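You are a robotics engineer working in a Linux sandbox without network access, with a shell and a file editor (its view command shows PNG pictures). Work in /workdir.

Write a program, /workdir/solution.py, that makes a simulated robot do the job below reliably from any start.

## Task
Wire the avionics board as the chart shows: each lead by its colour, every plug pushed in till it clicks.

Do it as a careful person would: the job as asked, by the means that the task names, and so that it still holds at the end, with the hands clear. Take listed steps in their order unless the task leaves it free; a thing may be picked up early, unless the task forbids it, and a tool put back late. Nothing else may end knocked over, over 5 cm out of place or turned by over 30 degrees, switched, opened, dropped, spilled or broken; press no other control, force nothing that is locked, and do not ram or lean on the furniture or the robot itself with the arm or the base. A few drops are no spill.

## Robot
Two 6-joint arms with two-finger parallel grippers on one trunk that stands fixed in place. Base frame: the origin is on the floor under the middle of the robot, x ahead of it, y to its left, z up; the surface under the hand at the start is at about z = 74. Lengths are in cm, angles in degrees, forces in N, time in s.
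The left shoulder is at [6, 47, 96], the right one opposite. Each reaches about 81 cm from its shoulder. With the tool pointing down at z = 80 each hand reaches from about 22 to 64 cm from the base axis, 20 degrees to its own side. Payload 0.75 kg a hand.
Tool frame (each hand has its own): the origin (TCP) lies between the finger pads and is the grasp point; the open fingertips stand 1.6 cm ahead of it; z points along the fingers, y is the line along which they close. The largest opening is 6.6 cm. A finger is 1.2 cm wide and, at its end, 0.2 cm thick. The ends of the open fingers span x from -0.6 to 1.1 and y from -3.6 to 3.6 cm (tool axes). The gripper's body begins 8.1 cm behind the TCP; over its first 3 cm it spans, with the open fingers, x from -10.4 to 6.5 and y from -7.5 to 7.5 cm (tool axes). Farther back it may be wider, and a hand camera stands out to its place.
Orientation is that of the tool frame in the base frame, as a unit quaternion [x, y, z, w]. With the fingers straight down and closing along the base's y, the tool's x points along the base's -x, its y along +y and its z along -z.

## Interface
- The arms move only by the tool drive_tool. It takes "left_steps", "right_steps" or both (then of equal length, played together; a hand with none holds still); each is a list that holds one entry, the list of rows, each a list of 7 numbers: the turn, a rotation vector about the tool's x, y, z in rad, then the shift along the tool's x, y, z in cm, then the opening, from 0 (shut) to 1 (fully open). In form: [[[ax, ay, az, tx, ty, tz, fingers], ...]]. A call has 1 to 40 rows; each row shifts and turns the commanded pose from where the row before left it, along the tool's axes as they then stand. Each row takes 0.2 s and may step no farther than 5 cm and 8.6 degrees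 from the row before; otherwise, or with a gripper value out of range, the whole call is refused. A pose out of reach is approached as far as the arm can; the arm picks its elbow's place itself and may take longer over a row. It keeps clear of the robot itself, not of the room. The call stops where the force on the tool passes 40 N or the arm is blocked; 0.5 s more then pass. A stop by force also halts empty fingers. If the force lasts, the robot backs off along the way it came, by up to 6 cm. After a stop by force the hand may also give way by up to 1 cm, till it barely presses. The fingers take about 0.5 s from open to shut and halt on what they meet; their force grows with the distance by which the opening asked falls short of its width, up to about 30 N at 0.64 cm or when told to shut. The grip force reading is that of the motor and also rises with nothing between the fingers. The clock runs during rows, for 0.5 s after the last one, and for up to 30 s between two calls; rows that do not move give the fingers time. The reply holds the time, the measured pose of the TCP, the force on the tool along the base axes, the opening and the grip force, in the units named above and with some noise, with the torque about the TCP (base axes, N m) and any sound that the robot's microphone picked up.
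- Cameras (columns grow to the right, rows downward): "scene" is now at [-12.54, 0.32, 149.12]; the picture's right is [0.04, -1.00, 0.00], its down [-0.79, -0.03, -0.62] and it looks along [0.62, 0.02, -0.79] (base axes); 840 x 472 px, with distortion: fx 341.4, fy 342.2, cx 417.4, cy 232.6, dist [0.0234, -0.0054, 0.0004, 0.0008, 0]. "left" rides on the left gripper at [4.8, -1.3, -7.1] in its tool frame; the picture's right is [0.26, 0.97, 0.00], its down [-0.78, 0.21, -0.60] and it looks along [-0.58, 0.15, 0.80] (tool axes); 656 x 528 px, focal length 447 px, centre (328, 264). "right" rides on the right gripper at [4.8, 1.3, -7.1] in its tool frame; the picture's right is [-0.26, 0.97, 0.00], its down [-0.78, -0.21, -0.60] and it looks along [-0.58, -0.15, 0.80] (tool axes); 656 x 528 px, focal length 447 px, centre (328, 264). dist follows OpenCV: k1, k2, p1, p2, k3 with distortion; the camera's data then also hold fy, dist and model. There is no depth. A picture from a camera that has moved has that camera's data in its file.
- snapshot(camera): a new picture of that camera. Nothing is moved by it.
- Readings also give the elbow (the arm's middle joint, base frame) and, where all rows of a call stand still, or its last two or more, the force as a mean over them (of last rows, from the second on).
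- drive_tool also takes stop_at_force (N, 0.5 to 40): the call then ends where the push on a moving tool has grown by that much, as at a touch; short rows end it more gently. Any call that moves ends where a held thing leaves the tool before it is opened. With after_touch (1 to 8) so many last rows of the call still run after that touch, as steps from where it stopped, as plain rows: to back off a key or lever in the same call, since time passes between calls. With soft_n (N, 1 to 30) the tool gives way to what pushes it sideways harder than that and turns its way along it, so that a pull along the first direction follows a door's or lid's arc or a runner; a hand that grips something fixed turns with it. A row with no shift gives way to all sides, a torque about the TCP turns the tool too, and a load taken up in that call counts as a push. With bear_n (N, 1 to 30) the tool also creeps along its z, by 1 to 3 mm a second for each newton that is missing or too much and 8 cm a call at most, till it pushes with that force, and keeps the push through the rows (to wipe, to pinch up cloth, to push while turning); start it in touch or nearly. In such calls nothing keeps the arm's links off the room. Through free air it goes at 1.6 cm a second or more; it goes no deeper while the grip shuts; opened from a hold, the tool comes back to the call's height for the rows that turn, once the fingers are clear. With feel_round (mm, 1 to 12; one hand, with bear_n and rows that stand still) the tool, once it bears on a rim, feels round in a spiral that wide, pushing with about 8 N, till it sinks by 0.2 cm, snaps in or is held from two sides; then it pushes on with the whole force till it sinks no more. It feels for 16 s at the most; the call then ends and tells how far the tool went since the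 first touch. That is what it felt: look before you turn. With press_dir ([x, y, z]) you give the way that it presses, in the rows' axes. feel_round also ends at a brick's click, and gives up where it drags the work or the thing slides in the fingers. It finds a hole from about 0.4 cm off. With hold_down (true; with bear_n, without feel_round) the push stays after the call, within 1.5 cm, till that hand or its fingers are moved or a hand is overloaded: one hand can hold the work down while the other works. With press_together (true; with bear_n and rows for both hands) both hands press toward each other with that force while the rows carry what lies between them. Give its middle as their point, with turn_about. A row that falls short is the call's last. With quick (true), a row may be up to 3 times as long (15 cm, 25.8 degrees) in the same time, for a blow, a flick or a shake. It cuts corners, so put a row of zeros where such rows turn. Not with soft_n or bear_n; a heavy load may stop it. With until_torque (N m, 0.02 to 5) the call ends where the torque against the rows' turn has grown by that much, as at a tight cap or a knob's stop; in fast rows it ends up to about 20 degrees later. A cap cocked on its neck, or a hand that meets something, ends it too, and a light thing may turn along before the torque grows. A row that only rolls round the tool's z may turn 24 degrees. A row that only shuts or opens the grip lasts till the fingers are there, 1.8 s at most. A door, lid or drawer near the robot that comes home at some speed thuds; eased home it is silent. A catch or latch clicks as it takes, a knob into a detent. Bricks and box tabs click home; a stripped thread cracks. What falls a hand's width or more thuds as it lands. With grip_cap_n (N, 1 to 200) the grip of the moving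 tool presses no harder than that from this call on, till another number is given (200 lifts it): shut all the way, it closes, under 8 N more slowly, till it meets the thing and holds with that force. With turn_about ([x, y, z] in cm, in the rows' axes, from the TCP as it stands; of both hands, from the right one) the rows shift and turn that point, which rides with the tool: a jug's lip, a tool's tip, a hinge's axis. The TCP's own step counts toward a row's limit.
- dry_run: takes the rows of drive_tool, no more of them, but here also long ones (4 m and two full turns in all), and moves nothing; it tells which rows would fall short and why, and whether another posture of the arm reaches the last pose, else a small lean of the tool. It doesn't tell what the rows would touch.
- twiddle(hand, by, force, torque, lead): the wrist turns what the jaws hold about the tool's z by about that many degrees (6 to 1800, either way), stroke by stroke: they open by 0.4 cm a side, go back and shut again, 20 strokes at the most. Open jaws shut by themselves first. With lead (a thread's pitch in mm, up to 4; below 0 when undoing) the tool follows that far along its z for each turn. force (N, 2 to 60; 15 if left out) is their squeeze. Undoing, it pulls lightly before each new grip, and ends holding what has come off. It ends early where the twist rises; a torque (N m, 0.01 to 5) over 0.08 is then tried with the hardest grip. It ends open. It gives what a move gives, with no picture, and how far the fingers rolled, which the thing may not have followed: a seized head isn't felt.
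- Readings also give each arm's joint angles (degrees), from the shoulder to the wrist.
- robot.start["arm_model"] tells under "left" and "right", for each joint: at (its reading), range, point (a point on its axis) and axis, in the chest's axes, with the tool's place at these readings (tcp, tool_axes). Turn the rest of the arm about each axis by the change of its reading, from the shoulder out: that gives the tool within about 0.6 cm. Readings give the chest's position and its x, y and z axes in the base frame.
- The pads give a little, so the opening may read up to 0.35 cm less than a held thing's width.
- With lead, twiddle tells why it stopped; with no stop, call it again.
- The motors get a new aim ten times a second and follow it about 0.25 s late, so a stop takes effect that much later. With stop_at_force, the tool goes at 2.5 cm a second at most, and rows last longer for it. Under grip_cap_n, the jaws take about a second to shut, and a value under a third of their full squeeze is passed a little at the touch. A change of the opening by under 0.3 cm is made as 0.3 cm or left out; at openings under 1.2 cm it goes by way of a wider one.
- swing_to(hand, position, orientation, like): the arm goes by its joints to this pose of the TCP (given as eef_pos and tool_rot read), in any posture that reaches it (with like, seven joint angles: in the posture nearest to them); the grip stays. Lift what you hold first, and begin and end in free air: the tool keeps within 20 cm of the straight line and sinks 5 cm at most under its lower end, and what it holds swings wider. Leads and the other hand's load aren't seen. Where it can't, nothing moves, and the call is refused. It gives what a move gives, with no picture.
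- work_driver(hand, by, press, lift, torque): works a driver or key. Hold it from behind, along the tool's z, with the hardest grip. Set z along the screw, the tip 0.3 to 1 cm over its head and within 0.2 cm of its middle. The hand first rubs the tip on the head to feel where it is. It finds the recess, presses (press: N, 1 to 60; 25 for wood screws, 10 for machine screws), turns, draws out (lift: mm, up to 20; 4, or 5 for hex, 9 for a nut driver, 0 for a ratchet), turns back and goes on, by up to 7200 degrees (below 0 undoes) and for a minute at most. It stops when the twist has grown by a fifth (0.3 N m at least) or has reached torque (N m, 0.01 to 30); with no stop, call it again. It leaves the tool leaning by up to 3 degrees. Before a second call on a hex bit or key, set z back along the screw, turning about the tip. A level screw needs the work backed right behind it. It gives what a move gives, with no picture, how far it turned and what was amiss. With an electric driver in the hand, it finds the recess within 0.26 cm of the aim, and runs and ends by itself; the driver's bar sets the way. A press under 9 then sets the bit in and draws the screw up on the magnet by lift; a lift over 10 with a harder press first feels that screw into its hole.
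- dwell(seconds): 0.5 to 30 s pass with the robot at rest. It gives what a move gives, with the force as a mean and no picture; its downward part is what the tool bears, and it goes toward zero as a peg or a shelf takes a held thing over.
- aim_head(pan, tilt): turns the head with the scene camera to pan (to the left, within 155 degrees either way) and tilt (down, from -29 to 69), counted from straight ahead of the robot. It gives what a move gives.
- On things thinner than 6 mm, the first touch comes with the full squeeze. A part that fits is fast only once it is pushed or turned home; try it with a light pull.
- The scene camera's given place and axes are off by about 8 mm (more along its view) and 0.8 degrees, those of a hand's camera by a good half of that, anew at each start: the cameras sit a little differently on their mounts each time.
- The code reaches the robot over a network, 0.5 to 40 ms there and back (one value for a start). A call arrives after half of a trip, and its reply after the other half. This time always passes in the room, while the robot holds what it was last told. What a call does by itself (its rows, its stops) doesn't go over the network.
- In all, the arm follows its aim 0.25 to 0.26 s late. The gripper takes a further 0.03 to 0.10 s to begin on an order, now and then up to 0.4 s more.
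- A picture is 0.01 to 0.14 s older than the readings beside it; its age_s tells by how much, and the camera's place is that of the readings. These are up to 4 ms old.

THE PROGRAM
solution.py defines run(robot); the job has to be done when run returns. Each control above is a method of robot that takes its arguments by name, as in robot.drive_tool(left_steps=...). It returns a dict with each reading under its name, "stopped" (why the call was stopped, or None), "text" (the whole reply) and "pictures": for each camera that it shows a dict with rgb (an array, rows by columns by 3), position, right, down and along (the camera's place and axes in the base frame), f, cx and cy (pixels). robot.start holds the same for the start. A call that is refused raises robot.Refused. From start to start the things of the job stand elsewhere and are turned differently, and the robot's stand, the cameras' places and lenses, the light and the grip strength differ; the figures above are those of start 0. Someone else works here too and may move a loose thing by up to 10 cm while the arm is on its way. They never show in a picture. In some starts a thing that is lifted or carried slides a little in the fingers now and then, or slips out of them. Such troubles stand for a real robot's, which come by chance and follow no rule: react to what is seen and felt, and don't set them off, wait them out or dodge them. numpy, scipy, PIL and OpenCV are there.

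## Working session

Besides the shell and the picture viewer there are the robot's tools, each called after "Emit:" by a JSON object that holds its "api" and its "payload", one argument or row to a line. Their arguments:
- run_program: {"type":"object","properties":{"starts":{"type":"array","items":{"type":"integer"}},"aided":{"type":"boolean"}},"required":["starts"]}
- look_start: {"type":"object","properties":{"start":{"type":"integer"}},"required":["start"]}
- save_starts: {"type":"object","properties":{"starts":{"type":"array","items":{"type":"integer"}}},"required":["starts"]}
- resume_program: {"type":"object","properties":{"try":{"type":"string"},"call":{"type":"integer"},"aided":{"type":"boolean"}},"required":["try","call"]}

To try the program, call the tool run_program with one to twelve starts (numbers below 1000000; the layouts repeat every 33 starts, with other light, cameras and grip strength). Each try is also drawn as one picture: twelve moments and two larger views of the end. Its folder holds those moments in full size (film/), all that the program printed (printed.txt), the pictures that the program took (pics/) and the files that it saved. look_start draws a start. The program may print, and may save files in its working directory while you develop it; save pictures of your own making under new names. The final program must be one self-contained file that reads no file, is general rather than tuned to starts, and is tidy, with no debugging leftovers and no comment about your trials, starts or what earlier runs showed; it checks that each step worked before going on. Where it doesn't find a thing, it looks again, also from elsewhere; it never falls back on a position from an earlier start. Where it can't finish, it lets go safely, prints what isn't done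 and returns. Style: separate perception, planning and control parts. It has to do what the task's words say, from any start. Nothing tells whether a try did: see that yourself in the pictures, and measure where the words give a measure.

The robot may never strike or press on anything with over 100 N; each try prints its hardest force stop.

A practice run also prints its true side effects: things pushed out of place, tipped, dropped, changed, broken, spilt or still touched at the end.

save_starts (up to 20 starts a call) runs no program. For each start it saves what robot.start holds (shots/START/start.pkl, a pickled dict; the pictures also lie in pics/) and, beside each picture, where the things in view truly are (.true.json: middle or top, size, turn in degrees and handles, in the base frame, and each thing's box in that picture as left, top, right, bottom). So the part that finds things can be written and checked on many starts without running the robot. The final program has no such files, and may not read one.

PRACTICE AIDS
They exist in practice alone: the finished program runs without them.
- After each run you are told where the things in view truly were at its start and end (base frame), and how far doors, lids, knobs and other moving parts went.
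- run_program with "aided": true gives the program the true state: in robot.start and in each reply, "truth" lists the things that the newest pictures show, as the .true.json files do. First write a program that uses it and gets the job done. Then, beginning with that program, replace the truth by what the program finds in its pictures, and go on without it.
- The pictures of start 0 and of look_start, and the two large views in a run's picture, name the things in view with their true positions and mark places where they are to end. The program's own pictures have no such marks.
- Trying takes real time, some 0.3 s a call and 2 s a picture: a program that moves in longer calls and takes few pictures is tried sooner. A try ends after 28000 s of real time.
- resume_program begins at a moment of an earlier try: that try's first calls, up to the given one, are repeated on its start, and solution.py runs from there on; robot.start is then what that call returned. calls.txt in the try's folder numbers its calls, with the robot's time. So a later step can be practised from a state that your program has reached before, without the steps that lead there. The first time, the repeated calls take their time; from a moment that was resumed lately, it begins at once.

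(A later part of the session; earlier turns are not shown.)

```bash
cd /workdir; sed -n 285,490p src/h_skills.py
```

```text
    @staticmethod
    def drawn_back(tool, share=1.0):
        return shifted(tool, share * (1.5 * UP - 3.5 * tool[:3, 2]))

    def back_off(self, side):
        """Draws an empty hand back along its fingers, so that cords slip off them, till it is over those on the board."""
        tool, other = self.drawn_back(self.hands.tool(side)), self.stance_now(OTHER[side])
        self.hands.move(side, tool, speed=10)
        if tool[2, 3] < self.calibration.board()[2, 3] + 9:
            ways = [shifted(tool, up * UP - back * tool[:3, 2]) for up, back in ((3, 4.5), (4.5, 2.5), (6, 0))]
            best = cheapest((self.planner.stance(side, way, 2, [other]).cost + 4 * k, way) for k, way in enumerate(ways))
            if best:
                self.hands.move(side, best[1], speed=12)
            if np.linalg.norm(self.arms[side].wrench[:3]) > SNAG and tool[2, 0] < -0.5:
                self.unhook(side, tool)

    def unhook(self, side, low):
        """Frees a camera that has caught under a cord: goes down again and rises with the hand level, so that the cord slides off."""
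        other, options = self.stance_now(OTHER[side]), []
        for turn, tilt in product((0, -20, 20), (80, 70)):
            way = [pose(tool_axes(azimuth_of(low[:3, 2]) + turn, tilt), low[:3, 3] + up * UP) for up in (3.5, 12)]
            options.append((sum(self.planner.stance(side, tool, 2, [other]).cost for tool in way) + 0.1 * abs(turn) - tilt, way))
        best = cheapest(options)
        if best:
            self.hands.settle(side, shifted(low, UP), PINCH, 0.5, 2)
            for tool in best[1]:
                self.hands.move(side, tool, speed=10)

    def let_go(self, side):
        hold = self.holds.pop(side)
        self.hands.set_gap(side, hold.width(self.lead.plug) + (2 if hold.by_cord else 0.8))
        self.back_off(side)

    # ---- from hand to hand

    def loose_plug(self, tool, hold):
        """Where the plug should hang that is neither held nor seated: the far one, or the one under a hold on the cord."""
        plug = tool @ hold.grip
        middle = carry(plug, MIDDLE) if self.anchors() else hanging_from(carry(tool, hold.cord_end()), -plug[:3, 2], hold.free_length())
        return upright(middle + UP * MIDDLE[2], azimuth_of(plug[:3, 1]) - 90 + hold.twist)

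    def hanging_grasps(self, side, plug_pose, wanted, others, azimuths):
        """Stances in which a hand would have a hanging plug by the wanted hold."""
        any_side = self.lead.plug.round or wanted.by_cord
        for plug in [facing(plug_pose, a) for a in azimuths] if any_side else [plug_pose, flipped(plug_pose)]:
            tool = plug @ inverse(wanted.grip)
            stance = self.planner.stance(side, tool, 4, others)
            if stance.cost < np.inf:
                stance.cost += self.planner.stance(side, self.stand_off(tool, 8), 4, others).cost / 2
            yield stance

    @staticmethod
    def stand_off(tool, distance):
        return shifted(tool, distance * (0.25 * UP - unit(tool[:3, 2] * [1, 1, 0])))

    def offering_poses(self, holder):
        """Tool poses that have the loose plug hang over the board."""
        hold, board, anchors = self.holds[holder], self.calibration.board()[:3, 3], self.anchors()
        if anchors:
            for bearing, (radius, height), azimuth in product(range(90, 271, 30), ((9, 10), (5, 12)), range(20, 121, 20)):
                yield hold.upright_tool(anchors[0] + radius * heading(bearing) + height * UP, -azimuth * OUTWARD[holder])
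        else:
            for back, aside, azimuth in product((4, 9), (-5, 2, 9), range(-20, 101, 20)):
                axes = pose(tool_axes(-azimuth * OUTWARD[holder], 30))
                place = np.array([max(30, board[0] - back), board[1] + aside, board[2] + 15])
                yield shifted(axes, place - carry(self.loose_plug(axes, hold), MIDDLE))

    def entanglement(self, grasp, holding_tool):
        """Cost of taking a plug with the cord from the seated end near the hand, or running back under it."""
        cost = 0.0
        for anchor in self.anchors():
            cord = np.column_stack([np.linspace(anchor, holding_tool[:3, 3], 8)[:6], np.zeros(6)])
            bearing = angle_between((anchor - grasp.tool[:3, 3]) * [1, 1, 0], grasp.tool[:3, 2] * [1, 1, 0])
            cost += 2 * ramp(gap_between(grasp.balls, cord), 3, -1) + 10 * ramp(bearing, 100, 150)
        return cost

    def meeting(self, holder, wanted):
        """Tool poses for the hand that has the lead, and for the other on the loose plug by one of the costed holds."""
        hold, taker, options = self.holds[holder], OTHER[holder], []
        azimuths = -OUTWARD[taker] * np.arange(0, 101, 20)
        for tool in self.offering_poses(holder):
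            stance = self.planner.stance(holder, tool, hold.width(self.lead.plug))
            if stance.cost < 15:
                options += [(cost + stance.cost + grasp.cost + self.entanglement(grasp, tool), tool, grasp.tool)
                            for cost, new in wanted
                            for grasp in self.hanging_grasps(taker, self.loose_plug(tool, hold), new, [stance], azimuths)
                            if grasp.cost < np.inf]
        best = cheapest(options)
        if best is None:
            raise Setback("no place to pass the lead")
        return best[1:]

    def hoist(self, side, goal):
        """Lifts the lead to the goal's height, as near above where it lies as the arm can."""
        now = self.hands.tool(side)
        back = -(now @ self.holds[side].grip)[:3, 2] * [1, 1, 0]
        options = []
        for ahead, share, tilt in product((0, 8, 16), (0, 0.3, 0.6), (0, 15, 30)):
            place = (1 - share) * (now[:3, 3] + ahead * back) + share * goal[:3, 3]
            tool = pose(tool_axes(azimuth_of(now[:3, 1]) - 90, tilt), (*place[:2], goal[2, 3]))
            options.append((self.planner.stance(side, tool, 1.2).cost + 10 * share - 0.1 * ahead, tool))
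        best = cheapest(options)
        if best:
            self.travel({side: best[1]}, speed=12, smooth=True)

    def pass_loose_plug(self, holder, wanted):
        """Lets the loose plug hang from one hand, and takes it with the other by one of the costed holds.

        A cord turns in the fingers, so the first meeting under such a hold is laid out for the plug facing any way.
        """
        taker, hold = OTHER[holder], self.holds[holder]
        for sought in ([(0, new) for new in self.new_holds()] if hold.by_cord else wanted, wanted, wanted):
            high, low = self.meeting(holder, sought)
            if self.hands.tool(holder)[2, 3] < high[2, 3] - 8:
                self.hoist(holder, high)
            self.travel({holder: high}, speed=20, smooth=True)
            foreseen = self.loose_plug(self.hands.tool(holder), hold)
            doubt = spread(0.9, (8, 8, 50)) if self.anchors() else spread((1.3, 1.3, 0.8), (5, 5, 30))
            seen = self.spot_hanging(taker, Sighting(foreseen, doubt), low)
            if not self.lead.plug.round:
                hold.twist += roll_between(foreseen, seen.pose)
            stances = [(cost, new, self.grasp_for(taker, seen, new, low, (0, -20, 20))) for cost, new in wanted]
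            best = cheapest((cost + stance.cost, new, stance.tool) for cost, new, stance in stances if stance)
            if best and best[0] < min(map(first, wanted)) + 20:
                return self.take_hanging(taker, seen, *best[1:])
            self.rest(taker)
        raise Setback("the plug hangs out of reach")

    def grasp_for(self, side, seen, wanted, tool, turns=(0,)):
        """The best stance for taking a hanging plug from about this tool pose. The fingers right a plug that is a little askew."""
        azimuths, options = azimuth_of(tool[:3, 2]) + np.array(turns), []
        straight = upright(seen.middle + UP * MIDDLE[2], azimuth_of(seen.pose[:3, 1]) - 90)
        awaited = shifted(tool @ wanted.grip, seen.middle - carry(tool @ wanted.grip, MIDDLE))
        roll_weight = 0 if self.lead.plug.round or wanted.by_cord else 1.5 if wanted.across else 3
        for plug in (seen.pose, blend(seen.pose, straight, 0.5), awaited):
            askew = angle_between(plug[:3, 2], seen.pose[:3, 2]) + roll_weight * abs(roll_between(plug, seen.pose))
            if askew < 38:
                options += [replace(stance, cost=stance.cost + 0.3 * askew + 0.03 * angle_between(stance.tool[:3, 2], tool[:3, 2]))
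                            for stance in self.hanging_grasps(side, plug, wanted, [self.stance_now(OTHER[side])], azimuths)]
        return best_stance(options)

    def vantage(self, side, middle, azimuth):
        """A tool pose from which a hanging plug shows from above, and against the mat if may be; or None."""
        board, holder, options = self.calibration.board(), self.stance_now(OTHER[side]), []
        for turn, (tilt, distance) in product(range(-60, 61, 20), ((25, 23), (35, 22), (15, 27))):
            tool = self.viewing(side, middle, tool_axes(azimuth + turn, tilt), distance, 14)
            sight = middle - (tool @ self.calibration.mount(side))[:3, 3]
            ground = [middle + sight * (board[2, 3] - depth - middle[2]) / sight[2] for depth in (-2, 0, 2, 4)]
            bright = sum(floor_depth(board, place) == 0 or not 22 < place[0] < board[0, 3] + 16 for place in ground)
            options.append((self.planner.stance(side, tool, FULL_GAP, [holder]).cost + 2 * bright + 0.04 * abs(turn), tool))
        return (cheapest(options) or (0, None))[1]

    def spot_hanging(self, side, expected, tool):
        """Finds the free end, from the side and from above; a flat plug's turn shows best from above."""
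        views = [self.stand_off(tool, 10), self.vantage(side, expected.middle, azimuth_of(tool[:3, 2]))]
        kinked = spread(1.6 if self.anchors() else 3, (33, 33, 30))
        for view in views if self.lead.plug.round else views[::-1]:
            if view is not None:
                self.arms[side].opening = 1.0
                self.travel({side: view})
                seen = self.watch_hanging(side, expected, [spread(1.6, (16, 16, 30)), kinked], 0.8, 0.66)
                if seen:
                    return seen
        raise Setback("the hanging plug is not to be seen")

    def watch_hanging(self, side, expected, widenings, tolerance, least):
        """A sighting of a hanging plug that agrees with the one before, so that it has stopped swinging; or None."""
        last, misses = expected if expected.mark else None, 0
        for pause in (0.5, 1.3, 0.8, 2.2, 1.7, 3.1, 2.5, 3.5):
            self.check_holds()
            seen = find_plug(self.hands.look(side), self.lead, expected, widenings[:1 + misses], least)
            if seen and last and np.linalg.norm(seen.middle - last.middle) < tolerance:
                return seen
            last, misses = seen or last, misses + (seen is None)
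            if misses == 2:
                return None
            self.hands.wait(pause)
        raise Setback("the hanging plug doesn't come to rest")

    def take_hanging(self, side, seen, wanted, tool):
        """Closes in on a hanging plug, or on its cord, from near this tool pose, and takes it."""
        sink = UP * (CORD_GRIP[2] - PLUG_GRIP[2]) * wanted.by_cord
        self.arms[side].opening = 4 / FULL_GAP
        self.travel({side: shifted(self.stand_off(tool, 9), sink)})
        for distance, tolerance in ((4.5, 0.7), (0, 0.45))[:1 if wanted.by_cord else 2]:
            self.hands.move(side, shifted(self.stand_off(tool, distance), sink), speed=12)
            expected = Sighting(seen.pose, 4 * seen.covariance + spread(0.3, (2, 2, 6)), seen.mark)
            seen = self.watch_hanging(side, expected, [spread(0.9, (12, 12, 25))], tolerance, 0.6) or expected
            stance = self.grasp_for(side, seen, wanted, tool)
            if not seen.mark or stance is None or angle_between(stance.tool[:3, 2], tool[:3, 2]) > 50:
                raise Setback("the hanging plug is not where it can be taken")
            tool = stance.tool
        self.hands.settle(side, tool, PINCH, 0.2, 3)
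        self.close_on(side, Hold(inverse(self.hands.tool(side)) @ tool @ wanted.grip, wanted.by_cord))
        if not wanted.by_cord:
            self.measure_hold(side, self.hands.look(side))

    def release_end(self, side):
        """With the lead in both hands, brings one hand under the other and lets its end hang."""
        keeper, hold = OTHER[side], self.holds[side]
        high, low = self.meeting(keeper, [(0, Hold(grip_pose(CORD_GRIP, SLANT), by_cord=True))])
        end = carry(self.loose_plug(high, self.holds[keeper]), CORD_END)
        low = shifted(low, end - carry(low, hold.cord_end()))
        if self.hands.tool(side)[2, 3] > self.hands.tool(keeper)[2, 3] - 8:
            level = (high[2, 3] - low[2, 3]) / 2
```

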